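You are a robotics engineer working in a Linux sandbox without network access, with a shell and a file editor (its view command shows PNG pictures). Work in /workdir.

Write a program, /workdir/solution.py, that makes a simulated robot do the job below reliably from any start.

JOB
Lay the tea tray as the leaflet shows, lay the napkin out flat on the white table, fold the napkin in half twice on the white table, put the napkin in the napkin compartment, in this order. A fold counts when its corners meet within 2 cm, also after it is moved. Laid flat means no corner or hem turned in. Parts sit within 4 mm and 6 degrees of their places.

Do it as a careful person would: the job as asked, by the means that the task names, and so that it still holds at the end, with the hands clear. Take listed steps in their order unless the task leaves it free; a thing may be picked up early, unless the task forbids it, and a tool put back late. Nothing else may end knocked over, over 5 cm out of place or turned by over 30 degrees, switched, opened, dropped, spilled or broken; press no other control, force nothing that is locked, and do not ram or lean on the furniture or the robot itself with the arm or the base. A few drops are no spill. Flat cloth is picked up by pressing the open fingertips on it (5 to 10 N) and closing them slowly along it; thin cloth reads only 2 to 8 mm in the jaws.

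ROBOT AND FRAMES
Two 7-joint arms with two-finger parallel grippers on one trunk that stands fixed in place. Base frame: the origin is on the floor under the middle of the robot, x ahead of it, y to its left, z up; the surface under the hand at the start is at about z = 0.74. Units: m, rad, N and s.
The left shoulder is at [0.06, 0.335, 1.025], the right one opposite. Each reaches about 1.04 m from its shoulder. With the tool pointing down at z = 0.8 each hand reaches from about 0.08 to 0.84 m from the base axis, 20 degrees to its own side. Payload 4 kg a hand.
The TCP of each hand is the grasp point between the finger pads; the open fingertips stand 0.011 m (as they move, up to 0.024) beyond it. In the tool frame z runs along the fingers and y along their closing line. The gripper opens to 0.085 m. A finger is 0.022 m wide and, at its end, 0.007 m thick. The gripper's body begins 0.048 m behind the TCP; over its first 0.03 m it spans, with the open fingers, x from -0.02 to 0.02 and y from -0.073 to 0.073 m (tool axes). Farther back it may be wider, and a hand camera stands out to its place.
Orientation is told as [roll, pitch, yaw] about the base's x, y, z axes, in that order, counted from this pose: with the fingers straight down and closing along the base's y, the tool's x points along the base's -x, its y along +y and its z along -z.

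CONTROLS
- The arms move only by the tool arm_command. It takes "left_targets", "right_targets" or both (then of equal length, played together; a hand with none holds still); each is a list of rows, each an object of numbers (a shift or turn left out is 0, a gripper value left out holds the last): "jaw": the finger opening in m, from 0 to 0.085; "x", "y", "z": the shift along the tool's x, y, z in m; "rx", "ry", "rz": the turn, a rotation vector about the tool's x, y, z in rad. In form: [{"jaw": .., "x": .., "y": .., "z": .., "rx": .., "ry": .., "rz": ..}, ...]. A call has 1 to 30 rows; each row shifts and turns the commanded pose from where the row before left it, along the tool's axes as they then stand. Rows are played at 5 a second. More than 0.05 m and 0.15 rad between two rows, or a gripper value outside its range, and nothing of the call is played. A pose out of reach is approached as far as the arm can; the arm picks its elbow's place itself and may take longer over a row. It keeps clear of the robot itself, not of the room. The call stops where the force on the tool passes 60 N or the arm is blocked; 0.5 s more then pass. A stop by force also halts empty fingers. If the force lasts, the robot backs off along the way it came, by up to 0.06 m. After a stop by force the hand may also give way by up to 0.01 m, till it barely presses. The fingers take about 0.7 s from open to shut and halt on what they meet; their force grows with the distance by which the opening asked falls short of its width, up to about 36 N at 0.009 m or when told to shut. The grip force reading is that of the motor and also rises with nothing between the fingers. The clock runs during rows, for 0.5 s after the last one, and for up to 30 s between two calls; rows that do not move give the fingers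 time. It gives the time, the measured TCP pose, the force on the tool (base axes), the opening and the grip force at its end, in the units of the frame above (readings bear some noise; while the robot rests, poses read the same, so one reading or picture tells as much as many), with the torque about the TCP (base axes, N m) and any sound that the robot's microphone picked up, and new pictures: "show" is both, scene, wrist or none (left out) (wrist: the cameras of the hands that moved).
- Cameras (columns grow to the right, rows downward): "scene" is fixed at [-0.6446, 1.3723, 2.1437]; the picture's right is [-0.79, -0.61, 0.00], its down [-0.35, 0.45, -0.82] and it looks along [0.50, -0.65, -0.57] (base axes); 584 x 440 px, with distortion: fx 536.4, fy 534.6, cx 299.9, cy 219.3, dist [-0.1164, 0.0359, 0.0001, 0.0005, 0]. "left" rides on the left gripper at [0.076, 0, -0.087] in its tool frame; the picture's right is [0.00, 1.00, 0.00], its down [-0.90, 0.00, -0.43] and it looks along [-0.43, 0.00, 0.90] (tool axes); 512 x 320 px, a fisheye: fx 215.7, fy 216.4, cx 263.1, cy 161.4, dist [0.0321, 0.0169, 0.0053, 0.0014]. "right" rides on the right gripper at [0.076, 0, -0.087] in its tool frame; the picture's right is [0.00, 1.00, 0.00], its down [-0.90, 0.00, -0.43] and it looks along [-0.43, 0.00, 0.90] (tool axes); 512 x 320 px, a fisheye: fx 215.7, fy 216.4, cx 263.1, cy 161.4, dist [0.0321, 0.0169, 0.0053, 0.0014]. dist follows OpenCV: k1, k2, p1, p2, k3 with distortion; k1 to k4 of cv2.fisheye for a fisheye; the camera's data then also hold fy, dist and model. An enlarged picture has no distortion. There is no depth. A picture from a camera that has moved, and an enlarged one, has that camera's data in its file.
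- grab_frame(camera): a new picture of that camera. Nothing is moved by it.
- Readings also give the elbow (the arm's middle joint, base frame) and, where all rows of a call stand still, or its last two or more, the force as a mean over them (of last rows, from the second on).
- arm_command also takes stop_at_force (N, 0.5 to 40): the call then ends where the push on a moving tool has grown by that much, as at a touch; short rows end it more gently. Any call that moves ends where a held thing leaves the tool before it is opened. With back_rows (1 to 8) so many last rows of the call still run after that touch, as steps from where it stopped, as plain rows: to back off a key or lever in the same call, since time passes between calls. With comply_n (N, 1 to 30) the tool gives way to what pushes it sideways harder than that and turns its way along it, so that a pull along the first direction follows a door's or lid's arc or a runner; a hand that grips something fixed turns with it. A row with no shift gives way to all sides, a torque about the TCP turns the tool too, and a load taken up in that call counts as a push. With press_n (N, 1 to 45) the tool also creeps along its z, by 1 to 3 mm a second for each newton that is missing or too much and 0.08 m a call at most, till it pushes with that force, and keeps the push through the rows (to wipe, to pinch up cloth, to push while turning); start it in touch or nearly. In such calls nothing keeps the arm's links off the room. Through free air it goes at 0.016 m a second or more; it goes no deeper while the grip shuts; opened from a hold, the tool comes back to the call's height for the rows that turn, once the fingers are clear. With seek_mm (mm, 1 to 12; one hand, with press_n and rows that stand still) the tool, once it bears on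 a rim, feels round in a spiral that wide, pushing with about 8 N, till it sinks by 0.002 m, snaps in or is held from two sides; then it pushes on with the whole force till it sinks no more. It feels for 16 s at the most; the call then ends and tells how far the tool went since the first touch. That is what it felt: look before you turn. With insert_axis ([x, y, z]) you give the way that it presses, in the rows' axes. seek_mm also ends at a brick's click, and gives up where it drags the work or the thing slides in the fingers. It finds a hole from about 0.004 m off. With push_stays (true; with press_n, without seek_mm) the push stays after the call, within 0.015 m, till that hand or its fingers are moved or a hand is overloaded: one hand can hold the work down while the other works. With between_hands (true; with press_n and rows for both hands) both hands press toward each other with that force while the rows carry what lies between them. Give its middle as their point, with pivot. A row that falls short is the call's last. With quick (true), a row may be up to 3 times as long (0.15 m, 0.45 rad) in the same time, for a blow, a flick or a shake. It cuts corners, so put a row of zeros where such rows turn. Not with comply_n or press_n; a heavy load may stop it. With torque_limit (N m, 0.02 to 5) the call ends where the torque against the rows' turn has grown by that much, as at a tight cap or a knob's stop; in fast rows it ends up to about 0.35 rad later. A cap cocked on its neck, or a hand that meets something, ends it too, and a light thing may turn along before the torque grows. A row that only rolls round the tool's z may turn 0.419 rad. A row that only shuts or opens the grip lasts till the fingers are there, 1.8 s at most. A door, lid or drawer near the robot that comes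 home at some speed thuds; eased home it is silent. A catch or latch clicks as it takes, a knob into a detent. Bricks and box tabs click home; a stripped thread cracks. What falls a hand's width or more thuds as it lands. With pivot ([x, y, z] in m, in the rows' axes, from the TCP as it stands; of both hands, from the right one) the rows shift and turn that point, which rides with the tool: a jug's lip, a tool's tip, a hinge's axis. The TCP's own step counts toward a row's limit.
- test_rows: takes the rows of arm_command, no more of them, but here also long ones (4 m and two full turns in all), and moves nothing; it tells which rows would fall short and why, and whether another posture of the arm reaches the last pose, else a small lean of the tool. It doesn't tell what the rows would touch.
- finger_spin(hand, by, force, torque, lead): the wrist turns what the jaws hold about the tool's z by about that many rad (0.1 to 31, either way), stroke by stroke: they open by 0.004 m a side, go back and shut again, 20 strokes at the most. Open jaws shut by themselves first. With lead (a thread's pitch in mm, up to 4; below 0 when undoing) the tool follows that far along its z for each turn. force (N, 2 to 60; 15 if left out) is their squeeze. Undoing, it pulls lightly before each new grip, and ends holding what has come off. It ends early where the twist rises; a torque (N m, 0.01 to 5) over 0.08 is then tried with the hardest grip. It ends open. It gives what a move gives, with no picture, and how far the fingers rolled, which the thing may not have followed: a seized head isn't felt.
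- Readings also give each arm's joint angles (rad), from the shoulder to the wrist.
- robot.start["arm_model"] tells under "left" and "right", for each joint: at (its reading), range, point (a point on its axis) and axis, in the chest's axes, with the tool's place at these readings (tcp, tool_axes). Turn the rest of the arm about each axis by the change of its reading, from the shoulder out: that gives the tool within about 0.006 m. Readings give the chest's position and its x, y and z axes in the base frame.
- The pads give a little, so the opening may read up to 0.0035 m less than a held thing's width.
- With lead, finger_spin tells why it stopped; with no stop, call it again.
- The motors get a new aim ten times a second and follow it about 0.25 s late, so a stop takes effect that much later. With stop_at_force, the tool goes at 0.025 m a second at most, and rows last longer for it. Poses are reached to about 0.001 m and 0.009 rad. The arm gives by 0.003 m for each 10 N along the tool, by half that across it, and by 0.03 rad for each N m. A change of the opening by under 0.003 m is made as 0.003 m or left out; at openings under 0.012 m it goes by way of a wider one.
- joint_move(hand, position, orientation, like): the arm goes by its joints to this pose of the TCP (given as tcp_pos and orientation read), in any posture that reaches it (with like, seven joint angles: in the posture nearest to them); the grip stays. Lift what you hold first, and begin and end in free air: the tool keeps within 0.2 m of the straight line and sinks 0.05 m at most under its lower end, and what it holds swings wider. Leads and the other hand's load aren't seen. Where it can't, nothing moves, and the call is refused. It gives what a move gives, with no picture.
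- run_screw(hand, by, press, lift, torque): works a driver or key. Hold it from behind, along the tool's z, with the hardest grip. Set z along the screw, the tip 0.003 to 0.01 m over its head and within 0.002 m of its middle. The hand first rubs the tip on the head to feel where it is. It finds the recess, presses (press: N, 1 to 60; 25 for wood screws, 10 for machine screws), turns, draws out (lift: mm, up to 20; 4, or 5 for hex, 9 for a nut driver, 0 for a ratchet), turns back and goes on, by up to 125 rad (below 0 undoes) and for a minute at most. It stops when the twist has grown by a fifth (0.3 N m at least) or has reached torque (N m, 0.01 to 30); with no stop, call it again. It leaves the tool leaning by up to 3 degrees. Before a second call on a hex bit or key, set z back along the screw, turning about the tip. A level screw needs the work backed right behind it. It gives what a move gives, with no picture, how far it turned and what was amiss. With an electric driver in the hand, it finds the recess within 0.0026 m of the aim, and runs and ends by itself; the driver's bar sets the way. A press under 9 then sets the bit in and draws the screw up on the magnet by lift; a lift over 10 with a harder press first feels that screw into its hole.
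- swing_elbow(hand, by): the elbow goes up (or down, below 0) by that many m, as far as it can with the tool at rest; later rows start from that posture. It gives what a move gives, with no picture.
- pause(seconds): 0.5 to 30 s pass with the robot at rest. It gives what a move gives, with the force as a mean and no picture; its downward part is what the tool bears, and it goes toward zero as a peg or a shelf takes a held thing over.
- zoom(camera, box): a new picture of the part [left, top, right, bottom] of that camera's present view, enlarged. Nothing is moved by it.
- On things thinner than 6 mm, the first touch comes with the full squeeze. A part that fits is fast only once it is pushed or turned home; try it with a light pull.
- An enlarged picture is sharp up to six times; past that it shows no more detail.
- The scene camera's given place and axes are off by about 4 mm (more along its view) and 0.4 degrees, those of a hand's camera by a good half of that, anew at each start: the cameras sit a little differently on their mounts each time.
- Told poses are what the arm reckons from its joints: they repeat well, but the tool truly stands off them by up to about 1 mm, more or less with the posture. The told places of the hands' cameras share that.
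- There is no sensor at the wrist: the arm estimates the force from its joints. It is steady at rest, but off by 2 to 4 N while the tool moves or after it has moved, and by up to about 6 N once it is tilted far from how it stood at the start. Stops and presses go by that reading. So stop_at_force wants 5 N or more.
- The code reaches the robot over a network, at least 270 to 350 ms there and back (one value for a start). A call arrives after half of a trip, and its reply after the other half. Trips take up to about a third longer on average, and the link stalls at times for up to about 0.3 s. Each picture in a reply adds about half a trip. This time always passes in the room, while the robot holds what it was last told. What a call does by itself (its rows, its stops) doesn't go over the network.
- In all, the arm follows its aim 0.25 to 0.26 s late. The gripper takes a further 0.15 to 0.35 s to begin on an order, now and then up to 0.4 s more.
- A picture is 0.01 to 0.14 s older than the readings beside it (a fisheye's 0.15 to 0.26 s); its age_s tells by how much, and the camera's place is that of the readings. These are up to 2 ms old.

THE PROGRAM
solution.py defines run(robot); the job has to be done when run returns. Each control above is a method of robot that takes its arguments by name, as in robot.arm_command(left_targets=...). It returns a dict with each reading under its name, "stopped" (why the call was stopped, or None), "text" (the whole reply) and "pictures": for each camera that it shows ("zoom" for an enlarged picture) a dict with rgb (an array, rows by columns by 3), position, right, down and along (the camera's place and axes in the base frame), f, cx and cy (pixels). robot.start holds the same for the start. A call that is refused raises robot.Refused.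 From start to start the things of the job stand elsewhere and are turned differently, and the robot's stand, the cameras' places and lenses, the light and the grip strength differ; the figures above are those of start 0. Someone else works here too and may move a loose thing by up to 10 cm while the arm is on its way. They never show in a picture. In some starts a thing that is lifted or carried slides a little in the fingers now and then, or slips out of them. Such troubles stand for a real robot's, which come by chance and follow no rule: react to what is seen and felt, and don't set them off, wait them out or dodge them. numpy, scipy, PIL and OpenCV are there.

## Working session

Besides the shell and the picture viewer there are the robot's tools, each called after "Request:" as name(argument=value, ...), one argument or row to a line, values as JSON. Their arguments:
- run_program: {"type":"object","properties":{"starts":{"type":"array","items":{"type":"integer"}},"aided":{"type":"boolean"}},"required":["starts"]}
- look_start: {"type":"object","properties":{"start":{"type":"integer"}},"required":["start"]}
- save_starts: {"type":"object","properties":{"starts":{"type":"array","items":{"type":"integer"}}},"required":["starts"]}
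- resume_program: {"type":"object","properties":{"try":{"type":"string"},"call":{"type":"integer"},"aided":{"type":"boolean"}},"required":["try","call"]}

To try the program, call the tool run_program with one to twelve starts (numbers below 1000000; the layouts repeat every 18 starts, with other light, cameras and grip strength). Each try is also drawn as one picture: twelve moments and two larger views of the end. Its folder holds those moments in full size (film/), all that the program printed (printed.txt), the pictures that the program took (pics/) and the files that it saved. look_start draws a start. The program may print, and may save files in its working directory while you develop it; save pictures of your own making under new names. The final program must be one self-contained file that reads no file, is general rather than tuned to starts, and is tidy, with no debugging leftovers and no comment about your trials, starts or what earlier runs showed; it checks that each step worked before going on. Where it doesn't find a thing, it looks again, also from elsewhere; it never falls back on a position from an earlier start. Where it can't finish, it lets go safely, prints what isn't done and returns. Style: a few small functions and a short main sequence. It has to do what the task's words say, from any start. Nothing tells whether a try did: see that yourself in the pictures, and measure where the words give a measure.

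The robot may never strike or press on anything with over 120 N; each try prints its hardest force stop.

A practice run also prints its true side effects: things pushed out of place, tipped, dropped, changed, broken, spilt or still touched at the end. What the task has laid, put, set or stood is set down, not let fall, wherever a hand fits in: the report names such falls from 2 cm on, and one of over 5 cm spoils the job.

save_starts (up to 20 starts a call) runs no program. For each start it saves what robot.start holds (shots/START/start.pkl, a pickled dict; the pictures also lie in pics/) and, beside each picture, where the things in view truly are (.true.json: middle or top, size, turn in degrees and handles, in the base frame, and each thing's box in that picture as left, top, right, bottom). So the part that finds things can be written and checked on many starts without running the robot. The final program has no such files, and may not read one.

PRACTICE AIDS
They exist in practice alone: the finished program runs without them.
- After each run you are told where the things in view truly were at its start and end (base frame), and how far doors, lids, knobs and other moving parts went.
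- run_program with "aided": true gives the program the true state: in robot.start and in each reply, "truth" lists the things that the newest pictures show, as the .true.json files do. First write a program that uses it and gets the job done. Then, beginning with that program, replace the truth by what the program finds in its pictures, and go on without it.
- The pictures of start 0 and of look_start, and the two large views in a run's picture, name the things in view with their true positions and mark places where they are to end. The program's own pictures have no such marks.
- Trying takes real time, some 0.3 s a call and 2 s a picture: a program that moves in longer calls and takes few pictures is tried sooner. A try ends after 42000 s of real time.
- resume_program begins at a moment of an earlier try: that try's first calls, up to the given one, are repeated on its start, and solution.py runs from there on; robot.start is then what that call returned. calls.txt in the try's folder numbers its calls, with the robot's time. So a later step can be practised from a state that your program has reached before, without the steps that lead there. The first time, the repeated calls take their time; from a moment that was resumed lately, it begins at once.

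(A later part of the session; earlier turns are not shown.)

```bash
cd /workdir && cat src/core.py
```

```text
from collections import namedtuple
from itertools import cycle, permutations

import cv2
import numpy as np
from scipy.optimize import least_squares
from scipy.spatial.transform import Rotation

HANDS = ("left", "right")
SIDE = {"left": 1, "right": -1}
SHOULDER = {h: np.array([0.06, 0.335 * SIDE[h], 1.025]) for h in HANDS}
WRIST = 0.31                  # from the TCP to the wrist centre
NEAR, REACH = 0.27, 0.715     # from the shoulder to the wrist centre
TIPS = 0.024                  # from the TCP to the shut fingertips
CAMERA = np.array([0.076, 0, -0.087])
DOWN = np.diag([-1.0, 1.0, -1.0])
POSTURE = [0.1, 0.1, 0.0, 1.5, 0.0, 1.5, 1.5]
TABLE_Z = 0.74
X, Y = np.eye(2)

# Balls (x, y, z, radius in tool axes) that stand for the hand, its camera and the wrist.
HAND_BALLS = np.array([
    [0, 0.02, -0.005, 0.02], [0, -0.02, -0.005, 0.02], [0, 0.04, -0.06, 0.027], [0, -0.04, -0.06, 0.027],
    [0, 0, -0.11, 0.045], [0, 0, -0.18, 0.048], [0, 0, -0.25, 0.05], [0, 0, -0.31, 0.065],
    [0.076, 0, -0.095, 0.028], [0.06, 0.025, -0.17, 0.03], [0.06, -0.025, -0.17, 0.03], [-0.05, 0, -0.11, 0.025]])

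# tilt is a level vector: the way the fingers lean, as long as the angle.
Pose = namedtuple("Pose", "p yaw tilt jaw", defaults=(np.zeros(2), None))


class Setback(Exception):
    """A step did not work; the caller looks again and starts it anew."""


class OutOfReach(Setback):
    """No hand pose was found for a step; nothing has moved."""


# ---------------------------------------------------------------- geometry

def norm(v):
    return np.linalg.norm(v, axis=-1)


def unit(v):
    return np.asarray(v, float) / (norm(v) + 1e-12)


def heading(v):
    return float(np.arctan2(v[1], v[0]))


def toward(angle):
    return np.array([np.cos(angle), np.sin(angle)])


def turned(v, angle):
    return norm(v) * toward(heading(v) + angle)


def wrap(a, middle=0.0, period=2 * np.pi):
    return (a - middle + period / 2) % period - period / 2 + middle


def at(xy, z):
    return np.array([xy[0], xy[1], z])


def shifted(pose, xy=(0, 0), dz=0.0):
    return pose._replace(p=pose.p + at(xy, dz))


def raised(pose, dz):
    return shifted(pose, dz=dz)


def axes(pose):
    lean = Rotation.from_rotvec([pose.tilt[1], -pose.tilt[0], 0.0])
    return (lean * Rotation.from_euler("z", pose.yaw)).as_matrix() @ DOWN


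def posed(p, R, yaw):
    """The pose with these axes, its yaw counted near a given one."""
    pose = Pose(p, 0.0, unit(R[:2, 2]) * np.arctan2(norm(R[:2, 2]), -R[2, 2]))
    return pose._replace(yaw=wrap(-heading((axes(pose).T @ R)[:, 0]), yaw))


def fingertips(pose):
    return pose.p + TIPS * axes(pose)[:, 2]


def leaned(pose, lean):
    """The pose turned about its shut fingertips, so that the fingers lean that much more."""
    R = Rotation.from_rotvec([lean[1], -lean[0], 0.0]).as_matrix() @ axes(pose)
    return posed(fingertips(pose) - TIPS * R[:, 2], R, pose.yaw)._replace(jaw=pose.jaw)


def opened(pose, jaw):
    """The pose with the fingers opened; if one of them lies lower, it stays where it is."""
    R = axes(pose)
    return pose._replace(p=pose.p + R[:, 1] * np.clip(2 * R[2, 1], -1, 1) * jaw / 2 + R[:, 2] * 1.5 * jaw ** 2, jaw=jaw)


def arm_span(hand, pose):
    """From the shoulder to the wrist centre."""
    return pose.p - WRIST * axes(pose)[:, 2] - SHOULDER[hand]


def mid_yaw(hand, pose):
    """The yaw at which the wrist is in the middle of its range."""
    return heading(arm_span(hand, pose)) + np.pi * SIDE[hand]


def in_reach(hand, pose):
    """The pose, leaned as far as the arm needs to get there."""
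    out = unit((pose.p - SHOULDER[hand])[:2])
    while norm(pose.tilt) < 1.3:
        span = norm(arm_span(hand, pose))
        if NEAR <= span <= REACH:
            break
        pose = pose._replace(tilt=pose.tilt + 0.004 * np.sign(span - NEAR) * out)
    return pose


def blend(a, b, s):
    return Pose(*(u + s * (v - u) for u, v in zip(a[:3], b[:3])), b.jaw)


def fingertips_on(xy, z, yaw, pitch, jaw=0.0):
    """The pose that has the lowest edge of the fingertips at a height, the fingers pitched about their closing line."""
    pose = Pose(np.zeros(3), yaw, pitch * toward(yaw))
    return pose._replace(p=at(xy, z + 0.011 * abs(np.sin(pitch))) - (TIPS - 1.5 * jaw ** 2) * axes(pose)[:, 2])


def row_between(a, b):
    R = axes(a)
    step = (*(R.T @ (b.p - a.p)), *Rotation.from_matrix(R.T @ axes(b)).as_rotvec())
    row = dict(zip(("x", "y", "z", "rx", "ry", "rz"), map(float, step)))
    return row if b.jaw is None else {**row, "jaw": float(np.clip(b.jaw, 0, 0.085))}


def hand_balls(pose):
    return pose.p + HAND_BALLS[:, :3] @ axes(pose).T


def hand_gap(a, b):
    return (norm(hand_balls(a)[:, None] - hand_balls(b)) - HAND_BALLS[:, 3] - HAND_BALLS[:, 3, None]).min()


# ---------------------------------------------------------------- pictures

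def project(pic, points):
    """The pixels at which a hand camera's picture shows these points."""
    rays = (points - pic["position"]) @ np.array([pic["right"], pic["down"], pic["along"]]).T
    if pic.get("model") == "fisheye":
        r = norm(rays[..., :2]) + 1e-12
        t = np.arctan2(r, rays[..., 2])
        scale = t * (1 + sum(k * t ** (2 * i + 2) for i, k in enumerate(pic["dist"]))) / r
    else:
        scale = 1 / np.maximum(rays[..., 2], 1e-6)
    return rays[..., :2] * scale[..., None] * [pic["f"], pic.get("fy", pic["f"])] + [pic["cx"], pic["cy"]]


def remounted(pic, mount):
    """The picture, its camera shifted by mount[:3] and turned by mount[3:] in its own axes."""
    R = np.array([pic["right"], pic["down"], pic["along"]]).T
    new_axes = (R @ Rotation.from_rotvec(mount[3:]).as_matrix()).T
    return {**pic, "position": pic["position"] + R @ mount[:3], **dict(zip(("right", "down", "along"), new_axes))}


def table_colour(rgb, guess, likeness):
    """The colour of the white table in a picture: of what has about the tint of a guess at it."""
    tint = rgb / guess
    grey = rgb[(tint.min(2) > likeness * tint.max(2)) & (rgb.sum(2) > 150)]
    return np.median(grey, 0) if len(grey) > 200 else guess


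class Plan:
    """A picture redrawn as a map of a level plane: rows run along x, columns along y."""

    def __init__(self, pic, centre, half, z, res=0.001):
        steps = np.arange(-round(half / res), round(half / res) + 1) * res
        self.res, self.white = res, pic["white"]
        self.xy = np.stack(np.meshgrid(centre[0] + steps, centre[1] + steps, indexing="ij"), -1)
        pixels = project(pic, np.dstack([self.xy, np.full(self.xy.shape[:2], z)]))
        self.rgb = cv2.remap(pic["rgb"], pixels.astype(np.float32), None, cv2.INTER_LINEAR).astype(np.float32)

    def colours(self):
        """The map's colours as parts of the white table's."""
        rgb = cv2.GaussianBlur(self.rgb, (0, 0), 0.7)
        return rgb / table_colour(rgb, self.white, 0.9)


class Shape:
    """The outline of the largest patch that a mask marks in a map."""

    def __init__(self, plan, mask, name):
        mask = cv2.morphologyEx(mask.astype(np.uint8), cv2.MORPH_OPEN, np.ones((3, 3), np.uint8))
        mask = cv2.morphologyEx(mask, cv2.MORPH_CLOSE, cv2.getStructuringElement(cv2.MORPH_ELLIPSE, (13, 13)))
        contour = max(cv2.findContours(mask, cv2.RETR_EXTERNAL, cv2.CHAIN_APPROX_NONE)[0], key=cv2.contourArea, default=None)
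        if contour is None or cv2.contourArea(contour) * plan.res ** 2 < 0.002:
            raise Setback(f"the {name} is not in view")
        self.inside = plan.xy[cv2.drawContours(0 * mask, [contour], -1, 1, -1) > 0]
        self.outline = plan.xy[contour[:, 0, 1], contour[:, 0, 0]]
        self.centre = self.inside.mean(0)
        self.cell = plan.res ** 2
        self.area = len(self.inside) * self.cell

    def corners(self):
        """Where the lines along the four sides meet, in order round the shape."""
        corners = cv2.boxPoints(cv2.minAreaRect(self.outline.astype(np.float32))).astype(float)
        for _ in range(2):
            lines = []
            for a, b in zip(corners, np.roll(corners, -1, 0)):
                way = unit(b - a)
                across = np.array([-way[1], way[0]])
                s, t = (self.outline - a) @ way, (self.outline - a) @ across
                on_side = (abs(t) < 0.03) & (s > 0.02) & (s < norm(b - a) - 0.02)
                slope, shift = np.polyfit(s[on_side], t[on_side], 1) if on_side.sum() > 20 else (0, 0)
                lines.append((across - slope * way, (across - slope * way) @ a + shift))
            corners = np.array([np.linalg.solve([m[0], n[0]], [m[1], n[1]]) for m, n in zip(lines[-1:] + lines, lines)])
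        return corners

    def sides(self):
        return norm(self.corners() - np.roll(self.corners(), 1, 0))

    def farthest(self, way):
        return self.outline[np.argmax(self.outline @ way)]

    def misfit(self, side):
        """How far the outline is from a square with this side: at its corners, along its sides and in its size."""
        corners = self.corners()
        return (max(norm(self.outline - c).min() for c in corners),
                max(abs(cv2.pointPolygonTest(corners.astype(np.float32), tuple(p), True)) for p in self.outline[::5]),
                abs(self.sides() - side).max())

    def middle_line(self, way):
        """The middles of the two opposite sides that lie most nearly along way from each other, the leading one first."""
        corners = self.corners()
        middles = (corners + np.roll(corners, 1, 0)) / 2
        k = np.argmax([unit(m - corners.mean(0)) @ way for m in middles])
        return middles[k], middles[k - 2]


# ---------------------------------------------------------------- the robot

class Rig:
    """Moves the hands through poses and takes their pictures."""

    def __init__(self, robot):
        self.robot = robot
        self.last = robot.start
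        self.mount = {h: np.zeros(6) for h in HANDS}
        self.white = {h: np.full(3, 150.0) for h in HANDS}

    def pose(self, hand):
        R = Rotation.from_euler("xyz", self.last[hand + "_orientation"]).as_matrix() @ DOWN
        pose = posed(np.array(self.last[hand + "_tcp_pos"], float), R, 0.0)
        return pose._replace(yaw=wrap(pose.yaw, mid_yaw(hand, pose) - SIDE[hand] * self.last[hand + "_joint angles"][6]))

    def width(self, hand):
        return self.last[hand + "_gripper_width"]

    def settle(self, leeway=0.0):
        """Bring the arms into their usual posture, elbows up and wrists unwound, unless they are that near it."""
        for hand in ("right", "left"):
            s = SIDE[hand]
            if abs(np.array(self.last[hand + "_joint angles"]) - POSTURE)[1:6].max() >= leeway:
                try:
                    self.last = self.robot.joint_move(hand=hand, position=[0.41, 0.30 * s, 1.10], orientation=[0.0, 0.0, s * np.pi / 2], like=POSTURE)
                except self.robot.Refused as refusal:
                    print("Settling the arms:", refusal)

    def tuck_elbow(self):
        """Bring the right elbow up if it has swung out toward the wall."""
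        elbow = self.last["right_elbow"] - SHOULDER["right"]
        outward = unit(np.cross(arm_span("right", self.pose("right")), [0, 0, 1]))
        if elbow[1] < -0.05 and elbow @ outward > 0.07:
            try:
                self.last = self.robot.swing_elbow(hand="right", by=0.15)
            except self.robot.Refused as refusal:
                print("Raising the elbow:", refusal)

    def rows(self, ways, step):
        """Rows that take the hands through their ways of poses, in step with each other."""
        now = {h: self.pose(h) for h in ways}
        rows = {h: [] for h in ways}
        for goals in zip(*ways.values()):
            goals = {h: in_reach(h, g) for h, g in zip(ways, goals)}
            count = int(max(norm(g.p - now[h].p) / step for h, g in goals.items())) + 1
            while True:
                stops = {h: [now[h]] + [in_reach(h, blend(now[h], g, (k + 1) / count)) for k in range(count)] for h, g in goals.items()}
                new = {h: [row_between(a, b) for a, b in zip(s, s[1:])] for h, s in stops.items()}
                turn = max(max(norm([r["rx"], r["ry"], r["rz"]]) for n in new.values() for r in n),
                           max(abs(g.yaw - now[h].yaw) / count for h, g in goals.items()))
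                if turn < 0.145 or count > 90:
                    break
                count = max(count + 1, int(count * turn / 0.145))
            for h in ways:
                rows[h] += new[h]
            now = goals
        return rows

    def play(self, rows, **options):
        """Play rows; tells why they were stopped, if they were."""
        for i in range(0, max(map(len, rows.values())), 30):
            if "right" in rows:
                self.tuck_elbow()
            try:
                self.last = self.robot.arm_command(**{h + "_targets": r[i:i + 30] for h, r in rows.items()}, **options)
            except self.robot.Refused as refusal:
                return str(refusal)
            if self.last["stopped"]:
                break
        return self.last["stopped"]

    def attempt(self, ways, step=0.047, **options):
        return self.play(self.rows(ways, step), **options)

    def move(self, ways, step=0.047):
        """Go all the way, or raise a Setback."""
        stopped = self.attempt(ways, step)
        if stopped:
            raise Setback(stopped)
        for hand, way in ways.items():
            if norm(self.pose(hand).p - way[-1].p) > 0.02:
                raise Setback(f"the {hand} hand did not get to its place")

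    def go(self, hand, *way, step=0.047):
        self.move({hand: way}, step)

    def look(self, hand, centre, half):
        """An enlarged picture of what lies within half of a point. A wide one also tells the table's colour."""
        pose = self.pose(hand)
        R = axes(pose)
        lens = dict(position=pose.p + R @ CAMERA, right=R[:, 1], down=R @ [-0.902, 0, -0.431], along=R @ [-0.431, 0, 0.902],
                    f=215.7, cx=263.1, cy=161.4, model="fisheye", dist=[0.0321, 0.0169, 0.0053, 0.0014])
        pixels = project(lens, centre + half * np.array([at(toward(a), 0) for a in np.arange(16) * np.pi / 8]))
        box = np.clip([*pixels.min(0), *pixels.max(0)], 0, [512, 320, 512, 320])
        if min(box[2:] - box[:2]) < 20:
            raise Setback(f"the {hand} camera looks the wrong way")
        pic = self.robot.zoom(camera=hand, box=[int(b) for b in box])["pictures"]["zoom"]
        if half > 0.28:
            self.white[hand] = table_colour(pic["rgb"], np.full(3, 150.0), 0.72)
        return remounted({**pic, "white": self.white[hand]}, self.mount[hand])

    def calibrate(self, hand, centre, half, shape):
        """Work out how the camera sits on the hand from three views of a thing with four corners; tells these, the near right one first."""
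        pictures, seen = [], []
        for quarters, height in ((3, 0.34), (2, 0.42), (1, 0.34)):
            self.go(hand, viewpoint(hand, centre, height, SIDE[hand] * quarters * np.pi / 2))
            self.mount[hand] = np.zeros(6)
            pictures.append(self.look(hand, centre, half))
            corners = shape(Plan(pictures[-1], centre, half, centre[2])).corners()
            seen.append(corners[np.argsort([wrap(heading(c - centre[:2])) for c in corners])])

        def pixels(pic, corners):
            return project(pic, np.c_[corners.reshape(4, 2), np.full(4, centre[2])]).ravel()

        def errors(v):
            return np.concatenate([150 * v[:6]] + [pixels(remounted(p, v[:6]), v[6:]) - pixels(p, c) for p, c in zip(pictures, seen)])

        best = least_squares(errors, np.r_[np.zeros(6), seen[1].ravel()], loss="soft_l1").x
        self.mount[hand] = best[:6]
        return best[6:].reshape(4, 2)


def viewpoint(hand, xy, height, yaw=None):
    """The pose that holds the camera over a point, with the open fingers as far out of the way as the arm's reach allows."""
    out = unit(xy[:2] - SHOULDER[hand][:2])
    yaw = heading(out) + np.pi * SIDE[hand] if yaw is None else yaw
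    for lean in np.arange(0, 1.0, 0.02):
        pose = Pose(np.zeros(3), yaw, lean * out - 0.17 * toward(yaw), 0.085)
        pose = pose._replace(p=at(xy, TABLE_Z + height) - axes(pose) @ CAMERA)
        if norm(arm_span(hand, pose)) < REACH:
            break
    return pose
```

```bash
cd /workdir && cat src/tray.py src/main.py
```

```text
# ---------------------------------------------------------------- seeing the tray and its parts

FLOOR_Z, RIM_Z = TABLE_Z + 0.006, TABLE_Z + 0.016
TRAY, COMPARTMENT = np.array([0.335, 0.24]), np.array([0.198, 0.224])

# place: from the tray's middle, as the leaflet shows it; on: the part beneath; seat: how high the foot then stands over the tray's floor.
# grip: the width that is gripped, and the fingertips' height over the foot.
# rings: edges (height, radius, how far a spout stands out). bands: looks (colour, height, radii, weight).
Part = namedtuple("Part", "name radius height place on seat grip rings bands")
PARTS = [
    Part("coaster", 0.029, 0.016, (0.1036, -0.072), None, 0.0, (0.058, 0.003), [(0.015, 0.0288, 0)],
         [("wood", 0.016, 0.013, 0.027, 1), ("wood", 0.016, 0.032, 0.036, -1), ("red", 0.016, 0, 0.016, -4)]),
    Part("teacup", 0.0275, 0.066, (0.1036, -0.072), "coaster", 0.009, (0.054, 0.036), [(0.0655, 0.0271, 0), (0.0655, 0.0246, 0)],
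         [("green", 0.066, 0.0245, 0.0272, 1.2), ("green", 0.066, 0, 0.022, -2)]),
    Part("teacup cover", 0.028, 0.027, (0.1036, -0.072), "teacup", 0.068, (0.015, 0.017), [(0.009, 0.0279, 0), (0.0265, 0.0075, 0)],
         [("wood", 0.011, 0.016, 0.026, 0.5), ("wood", 0.011, 0.032, 0.036, -0.5), ("red", 0.027, 0, 0.006, 0.5), ("red", 0.011, 0.016, 0.026, -1)]),
    Part("sugar pot", 0.025, 0.042, (0.1036, 0.004), None, 0.0, (0.05, 0.014), [(0.0415, 0.0249, 0), (0.0415, 0.0223, 0)],
         [("blue", 0.042, 0.022, 0.025, 1.2), ("blue", 0.042, 0, 0.02, -2)]),
    Part("sugar pot lid", 0.025, 0.027, (0.1036, 0.004), "sugar pot", 0.035, (0.015, 0.017), [(0.009, 0.0248, 0), (0.0265, 0.0075, 0)],
         [("blue", 0.011, 0, 0.023, 1), ("blue", 0.011, 0.029, 0.033, -1)]),
    Part("creamer", 0.022, 0.052, (0.1036, 0.074), None, 0.0, (0.04, 0.01), [(0.052, 0.018, 0.0054), (0.052, 0.0163, 0.0054), (0.045, 0.0139, 0.001)],
         [("light", 0.052, 0.0145, 0.0175, 1.3), ("light", 0.04, 0, 0.01, -1.3), ("odd", 0.052, 0, 0.03, -3)]),
]

# Where a part stands: its middle, the height of its foot and the heading of its spout.
Stand = namedtuple("Stand", "xy z spout", defaults=(TABLE_Z, 0.0))


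def tints(plan):
    """How much each spot of a map looks like each of the parts' colours."""
    r, g, b = plan.colours().transpose(2, 0, 1)
    warm, reddish = b < 0.75 * r, g - b < 0.52 * (r - b)
    green, blue = g > 1.05 * np.maximum(r, b) + 0.01, b > 1.12 * r + 0.02
    return dict(wood=warm & ~reddish, red=warm & reddish, green=green, blue=blue & ~green,
                light=np.minimum(np.minimum(r, b), 1.15), odd=green | blue | (warm & ~reddish) | (g < 0.12))


def tray_shape(plan):
    return Shape(plan, tints(plan)["red"], "tea tray")


def spot_part(pic, part, centre, half, z):
    """Where near centre a picture looks most like a part whose foot is at z, and how much (1 at best)."""
    plans = {height: Plan(pic, centre, half + 0.036, z + height) for height in {band[1] for band in part.bands}}
    radii = 0.001 * np.hypot(*np.mgrid[-36:37, -36:37])
    likeness = 0
    for colour, height, inner, outer, weight in part.bands:
        band = (radii >= inner) & (radii <= outer)
        likeness = likeness + weight * cv2.filter2D(tints(plans[height])[colour].astype(np.float32), -1, band / band.sum())[36:-36, 36:-36]
    best = np.unravel_index(np.argmax(likeness), likeness.shape)
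    return float(likeness[best]), plans[height].xy[36:-36, 36:-36][best]


def fit_rings(pic, part, stand):
    """The stand near this one at which the part's edges show the most contrast."""
    image = cv2.GaussianBlur(pic["rgb"].astype(np.float32), (0, 0), 1.0)
    angles = np.arange(-np.pi, np.pi, np.pi / 90)

    def contrast(tries):
        total = 0
        for height, radius, spout in part.rings:
            sides = []
            for off in (-0.0006, 0.0006):
                reach = radius + spout * np.exp(-(angles / 0.335) ** 2) + off
                ring = tries[:, None, :2] + reach[:, None] * np.moveaxis(toward(angles + tries[:, 2:]), 0, -1)
                pixels = project(pic, np.dstack([ring, np.full(ring.shape[:2], stand.z + height)]))
                sides.append(cv2.remap(image, pixels.astype(np.float32), None, cv2.INTER_LINEAR))
            total = total + np.sqrt(norm(sides[0] - sides[1])).mean(1) * np.sqrt(radius)
        return total

    best = np.array([*stand.xy, stand.spout])
    spouted = any(ring[2] for ring in part.rings)
    for shift, turn in ((0.007, 0), (0.0007, np.pi), (0.001, 0.12), (0.0003, 0.03)):
        shifts = np.linspace(-shift, shift, 21 if turn == 0 else 5)
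        turns = np.linspace(-turn, turn, 91 if turn > 1 else 13) if spouted and turn else [0.0]
        tries = best + np.stack(np.meshgrid(shifts, shifts, turns), -1).reshape(-1, 3)
        best = tries[np.argmax(contrast(tries))]
    return Stand(best[:2], stand.z, best[2])


# ---------------------------------------------------------------- laying the tray

PITCHES, YAWS = np.radians(np.arange(-32, 33, 4)), np.radians(np.arange(-400, 41, 10))
SPOUT = np.pi / 2             # the heading of the creamer's spout on the tray, as the leaflet shows it


def grip_on(part, stand, yaw, pitch):
    width, height = part.grip
    return fingertips_on(stand.xy, stand.z + height, yaw, pitch, width)._replace(jaw=width + 0.016)


def gripper_balls(pose):
    """Balls (x, y, z, radius) that stand for the whole hand with its fingers."""
    half, tip = pose.jaw / 2, TIPS - 1.5 * pose.jaw ** 2
    finger = np.array([[x, half + 0.004, tip - 0.004, 0.005] for x in (-0.007, 0.007)] + [[x, half + 0.006, tip - 0.02, 0.007] for x in (-0.006, 0.006)]
                      + [[0, half + 0.012, tip - 0.04, 0.015], [0, half / 2 + 0.032, -0.05, 0.022]])
    balls = np.vstack([finger, finger * [1, -1, 1, 1], HAND_BALLS[4:]])
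    return np.c_[pose.p + balls[:, :3] @ axes(pose).T, balls[:, 3]]


def clearance(balls, blocks):
    """The least gap between balls and blocks (x, y, half length, half width, rounding, top)."""
    aside = norm(np.maximum(abs(balls[:, None, :2] - blocks[:, :2]) - blocks[:, 2:4], 0)) - blocks[:, 4]
    above = balls[:, None, 2] - blocks[:, 5]
    return (np.where(above > 0, np.hypot(np.maximum(aside, 0), above), aside) - balls[:, 3:]).min()


class Tray:
    """Finds the tray and lays it with the right hand."""

    def __init__(self, rig):
        self.rig, self.stands, self.laid = rig, {}, set()
        self.find()

    def look(self, xy, height, half, over=None):
        self.rig.go("right", viewpoint("right", xy if over is None else over, height, -np.pi if half > 0.2 else None))
        return self.rig.look("right", at(xy, RIM_Z), half)

    def find(self):
        """Look for the tray from place to place, and measure it from three sides."""
        for xy in np.array([[0.52, -0.16], [0.55, 0.05], [0.5, -0.3]]):
            try:
                shape = tray_shape(Plan(self.look(xy, 0.46, 0.33), xy, 0.33, RIM_Z))
                if abs(shape.area / TRAY.prod() - 1) < 0.2:
                    corners = self.rig.calibrate("right", at(shape.centre, RIM_Z), 0.22, tray_shape)
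                    self.xy, self.yaw = corners.mean(0), heading(corners[1] + corners[2] - corners[0] - corners[3])
                    return
            except Setback as setback:
                print("Looking for the tray:", setback)
        raise Setback("the tea tray was not found")

    def measure(self):
        """Look whether the tray has been shifted, and with it the parts that stand on it."""
        pic = self.look(self.xy, 0.45, 0.26, self.xy + [0.04, -0.02])
        shape = tray_shape(Plan(pic, self.xy, 0.29, RIM_Z))
        if norm(shape.corners().mean(0) - self.xy) > 0.005:
            old_xy, old_yaw = self.xy, self.yaw
            self.find()
            for name, stand in self.stands.items():
                if stand.z > TABLE_Z:
                    self.stands[name] = stand._replace(xy=self.xy + turned(stand.xy - old_xy, self.yaw - old_yaw))
        return pic

    def compartment(self):
        return self.xy + turned(-0.06 * X, self.yaw)

    def level_at(self, xy):
        return FLOOR_Z if all(abs(xy - self.xy) < TRAY / 2) else TABLE_Z

    def survey(self, wanted):
        """Find the parts that are still to be laid, from more and more places till the wanted one is seen."""
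        found = {part.name: (0.6, None) for part in PARTS if part.name not in self.laid}
        for offset in (None, (0.06, -0.24), (0.2, -0.25), (-0.08, -0.28), (0.0, 0.2)):
            centre = self.xy + (offset or 0)
            pic = self.look(centre, 0.46, 0.33) if offset else self.measure()
            for part in PARTS:
                if part.name in found:
                    found[part.name] = max(found[part.name], spot_part(pic, part, centre, 0.29, TABLE_Z), key=lambda f: f[0])
            if offset and min(score for score, _ in found.values()) > 0.7:
                break
        self.stands.update({name: Stand(xy, self.level_at(xy)) for name, (_, xy) in found.items() if xy is not None})
        if found[wanted.name][1] is None:
            raise Setback(f"the {wanted.name} was not found")

    def recognise(self, pic, part, stand):
        score, xy = spot_part(pic, part, stand.xy, 0.03, stand.z)
        if score < 0.55:
            raise Setback(f"the {part.name} is not where it was")
        return fit_rings(pic, part, stand._replace(xy=xy))

    def locate(self, part):
        """Measure a part from right above it."""
        stand = self.stands[part.name]
        over = np.maximum(stand.xy, self.xy + [-1, -0.38])
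        self.stands[part.name] = self.recognise(self.look(stand.xy, 0.29, 0.08, over), part, stand)
        return self.stands[part.name]

    def goal(self, part):
        xy = self.xy + turned(part.place, self.yaw)
        return Stand((xy + self.stands[part.on].xy) / 2 if part.on else xy, FLOOR_Z + part.seat, self.yaw + SPOUT)

    def blocks(self, moving):
        """What is in the way of a part: the other parts, the tray's rims, and the wall at the table's end."""
        others = [(*self.stands[p.name].xy, 0, 0, p.radius, self.stands[p.name].z + p.height) for p in PARTS if p is not moving and p.name in self.stands]
        rims = [(*(self.xy + x * X), 0, TRAY[1] / 2, 0.004, RIM_Z + 0.002) for x in (-0.1635, 0.043, 0.1635)]
        rims += [(*(self.xy + y * Y), TRAY[0] / 2, 0, 0.004, RIM_Z + 0.002) for y in (-0.116, 0.116)]
        return np.array(others + rims + [(*(self.xy - 0.99 * Y), 1, 0, 0.5, 3)])

    def choose_grip(self, part, stand, goal):
        """The poses in which to take a part and to set it down: clear of all else, and as upright as reach allows.
        Behind the tray the leaflet may stand close to a part's left."""
        blocks, spouted = self.blocks(part), part.rings[0][2] > 0
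        turn = wrap(goal.spout - stand.spout) if spouted else 0.0

        def cost(where, yaw, pitch):
            pose = grip_on(part, where, yaw, pitch)
            if abs(yaw - mid_yaw("right", pose)) > 2.7 or not NEAR < norm(arm_span("right", pose)) < REACH - 0.003:
                return np.inf
            on_spout = spouted and abs(np.sin(yaw - where.spout)) > 0.7
            balls = gripper_balls(pose)
            leaflet = np.array([[*(where.xy + [0.2, 0.25]), 0.2, 0.2, 0, TABLE_Z + 0.12]])
            by_leaflet = all(where.xy - self.xy > [0.17, -0.3]) * max(0, 0.012 - clearance(balls, leaflet))
            return 2 * on_spout + 100 * max(0, 0.012 - clearance(balls, blocks)) + 10 * by_leaflet + abs(pitch) / 2

        takes = np.array([[cost(stand, yaw, pitch) for yaw in YAWS] for pitch in PITCHES])
        puts = np.array([[cost(goal, yaw + turn, pitch) for yaw in YAWS] for pitch in PITCHES])
        apart = YAWS - YAWS[:, None]
        total = takes[:, :, None] + puts[:, None] + 0.03 * abs(apart + turn) + np.where(spouted & (abs(wrap(apart)) > 0.01), np.inf, 0)
        if not np.isfinite(total.min()):
            raise Setback(f"the {part.name} is out of reach")
        k, i, j = np.unravel_index(np.argmin(total), total.shape)
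        return grip_on(part, stand, YAWS[i], PITCHES[k]), grip_on(part, goal, YAWS[j] + turn, PITCHES[k])

    def route(self, part, stand, goal, take, put):
        """Poses that carry a part low over the table and round the tall things, and turn it over the empty compartment.
        They leave room for the part to sag in the fingers."""
        pitch = take.tilt @ toward(take.yaw)
        lane = at((self.xy[0] - 0.02, goal.xy[1]), put.yaw)
        knots = [at(stand.xy, take.yaw), at(np.minimum(stand.xy, [self.xy[0] + 0.12, 1]), take.yaw), at(lane, take.yaw), lane, at(goal.xy, put.yaw)]
        if norm(goal.xy - stand.xy) < 0.02 and abs(put.yaw - take.yaw) < 0.5:
            knots = [knots[0], knots[-1]]
        stops = np.vstack([np.linspace(a, b, 2 + int(norm((b - a) / [0.022, 0.022, 0.14])))[1:] for a, b in zip(knots[:1] + knots, knots)])
        blocks, feet, sag = self.blocks(part), [], min(part.height - part.grip[1], 0.018)
        for *xy, yaw in stops:
            ring = np.array([[*(xy + part.radius * toward(a)), TABLE_Z - sag, 0] for a in np.arange(12) * np.pi / 6])
            balls = np.vstack([ring, gripper_balls(grip_on(part, Stand(xy), yaw, pitch)._replace(jaw=part.grip[0]))])
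            feet.append(next((up for up in np.arange(0.028, 0.15, 0.004) if clearance(balls + [0, 0, up, 0], blocks) > 0.008), 0.15))
        feet[-1] = max(feet[-1], goal.z - TABLE_Z + sag + 0.008)
        steps = np.arange(len(feet))
        feet = np.max(feet - 0.025 * np.maximum(abs(steps - steps[:, None]) - 1, 0), axis=1)
        return [grip_on(part, Stand(stop[:2], TABLE_Z + up), stop[2], pitch)._replace(jaw=None) for stop, up in zip(stops, feet)]

    def holds(self, part):
        return abs(self.rig.width("right") - part.grip[0] + 0.001) < 0.006

    def take(self, part, stand, grip):
        rig = self.rig
        hover = raised(grip, part.height - part.grip[1] + 0.02)._replace(jaw=2 * part.radius + 0.016)
        rig.go("right", raised(hover, max(0, TABLE_Z + 0.15 - hover.p[2])), hover)
        if norm(self.recognise(rig.look("right", at(stand.xy, stand.z + part.height), 0.05), part, stand).xy - stand.xy) > 0.007:
            raise Setback(f"the {part.name} has been moved")
        if rig.attempt({"right": [grip]}, step=0.01, stop_at_force=12):
            raise Setback(f"the fingers met something on the way to the {part.name}")
        rig.play({"right": [{"jaw": part.grip[0] + 0.004}, {"jaw": 0.0}, {"jaw": 0.0}]})
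        if not self.holds(part):
            raise Setback(f"the {part.name} is not in the fingers")

    def set_down(self, part, grip):
        """Lower a part till it bears on something, and let it go."""
        rig = self.rig
        rig.go("right", raised(grip, min(0.028, rig.pose("right").p[2] - grip.p[2]))._replace(jaw=None), step=0.02)
        rig.attempt({"right": [raised(grip, -0.008)._replace(jaw=None)]}, step=0.0015, stop_at_force=6)
        self.withdraw(grip.jaw)

    def withdraw(self, jaw):
        rig = self.rig
        rig.play({"right": [{"jaw": jaw}, {"jaw": jaw}]})
        rig.attempt({"right": [raised(rig.pose("right"), max(0.05, TABLE_Z + 0.16 - rig.pose("right").p[2]))]})

    def bring(self, part, stand, goal):
        take, put = self.choose_grip(part, stand, goal)
        route = self.route(part, stand, goal, take, put)
        carrying = False
        try:
            self.take(part, stand, take)
            carrying = True
            self.rig.go("right", *route, step=0.025)
            self.set_down(part, put)
        except Setback:
            if carrying and self.holds(part):
                self.rig.attempt({"right": [raised(self.rig.pose("right"), 0.05), raised(take, 0.12)._replace(jaw=None)]})
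                self.set_down(part, take)
            else:
                self.withdraw(take.jaw)
            raise
        self.stands[part.name] = goal

    def misplaced(self, part, leeway):
        stand, goal = self.locate(part), self.goal(part)
        askew = abs(wrap(stand.spout - goal.spout)) if part.rings[0][2] else 0.0
        return max(norm(stand.xy - goal.xy) / 0.004, askew / np.radians(6)) > leeway

    def lay(self, part):
        """Bring a part to its place, and again till it is seen to sit there. One that was laid before is only checked, if it still does."""
        lost, leeway = part.name not in self.laid, 0.85 if part.name in self.laid else 0.4
        self.laid.discard(part.name)
        for _ in range(9):
            try:
                if lost:
                    self.survey(part)
                if not self.misplaced(part, leeway):
                    self.laid.add(part.name)
                    return
                self.bring(part, self.stands[part.name], self.goal(part))
                self.measure()
                lost, leeway = False, min(leeway + 0.1, 0.9)
            except Setback as setback:
                print(f"Laying the {part.name}:", setback)
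                lost = True
        raise Setback(f"the {part.name} could not be laid")


# ---------------------------------------------------------------- the job

def put_napkin_away(rig, tray):
    """Lay the napkin flat, fold it twice and stow it; after a setback all three are done anew."""
    for count in range(5):
        napkin = Folder(rig, tray.xy, 0.0015 * count)
        cloth = napkin.spread()
        try:
            square = napkin.fold(cloth)
            tray.measure()
            napkin.stow(square, tray.compartment())
            return
        except Setback as setback:
            print("Folding and stowing the napkin:", setback)
            napkin.recover()
    raise Setback("the napkin could not be folded and stowed")


def check_tray(tray):
    """Look once more at the parts that show from above, and set right any that has been shifted."""
    tray.measure()
    for part in PARTS:
        if all(other.on != part.name for other in PARTS):
            tray.lay(part)


def run(robot):
    rig = Rig(robot)
    left_to_do = ["lay the tea tray", "lay the napkin flat, fold it twice and put it in its compartment", "check the tray"]
    try:
        rig.settle()
        rig.go("left", Pose(np.array([0.42, 0.5, 1.05]), np.pi, jaw=0.085))
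        tray = Tray(rig)
        for part in PARTS:
            tray.lay(part)
        left_to_do.pop(0)
        put_napkin_away(rig, tray)
        left_to_do.pop(0)
        check_tray(tray)
        print("The tray is laid and the folded napkin lies in its compartment.")
    except Setback as setback:
        print(f"Stopped, as {setback}. Not done:", "; ".join(left_to_do))
    rig.attempt({h: [raised(rig.pose(h), max(0.02, TABLE_Z + 0.3 - rig.pose(h).p[2]))._replace(jaw=0.085)] for h in HANDS})
```

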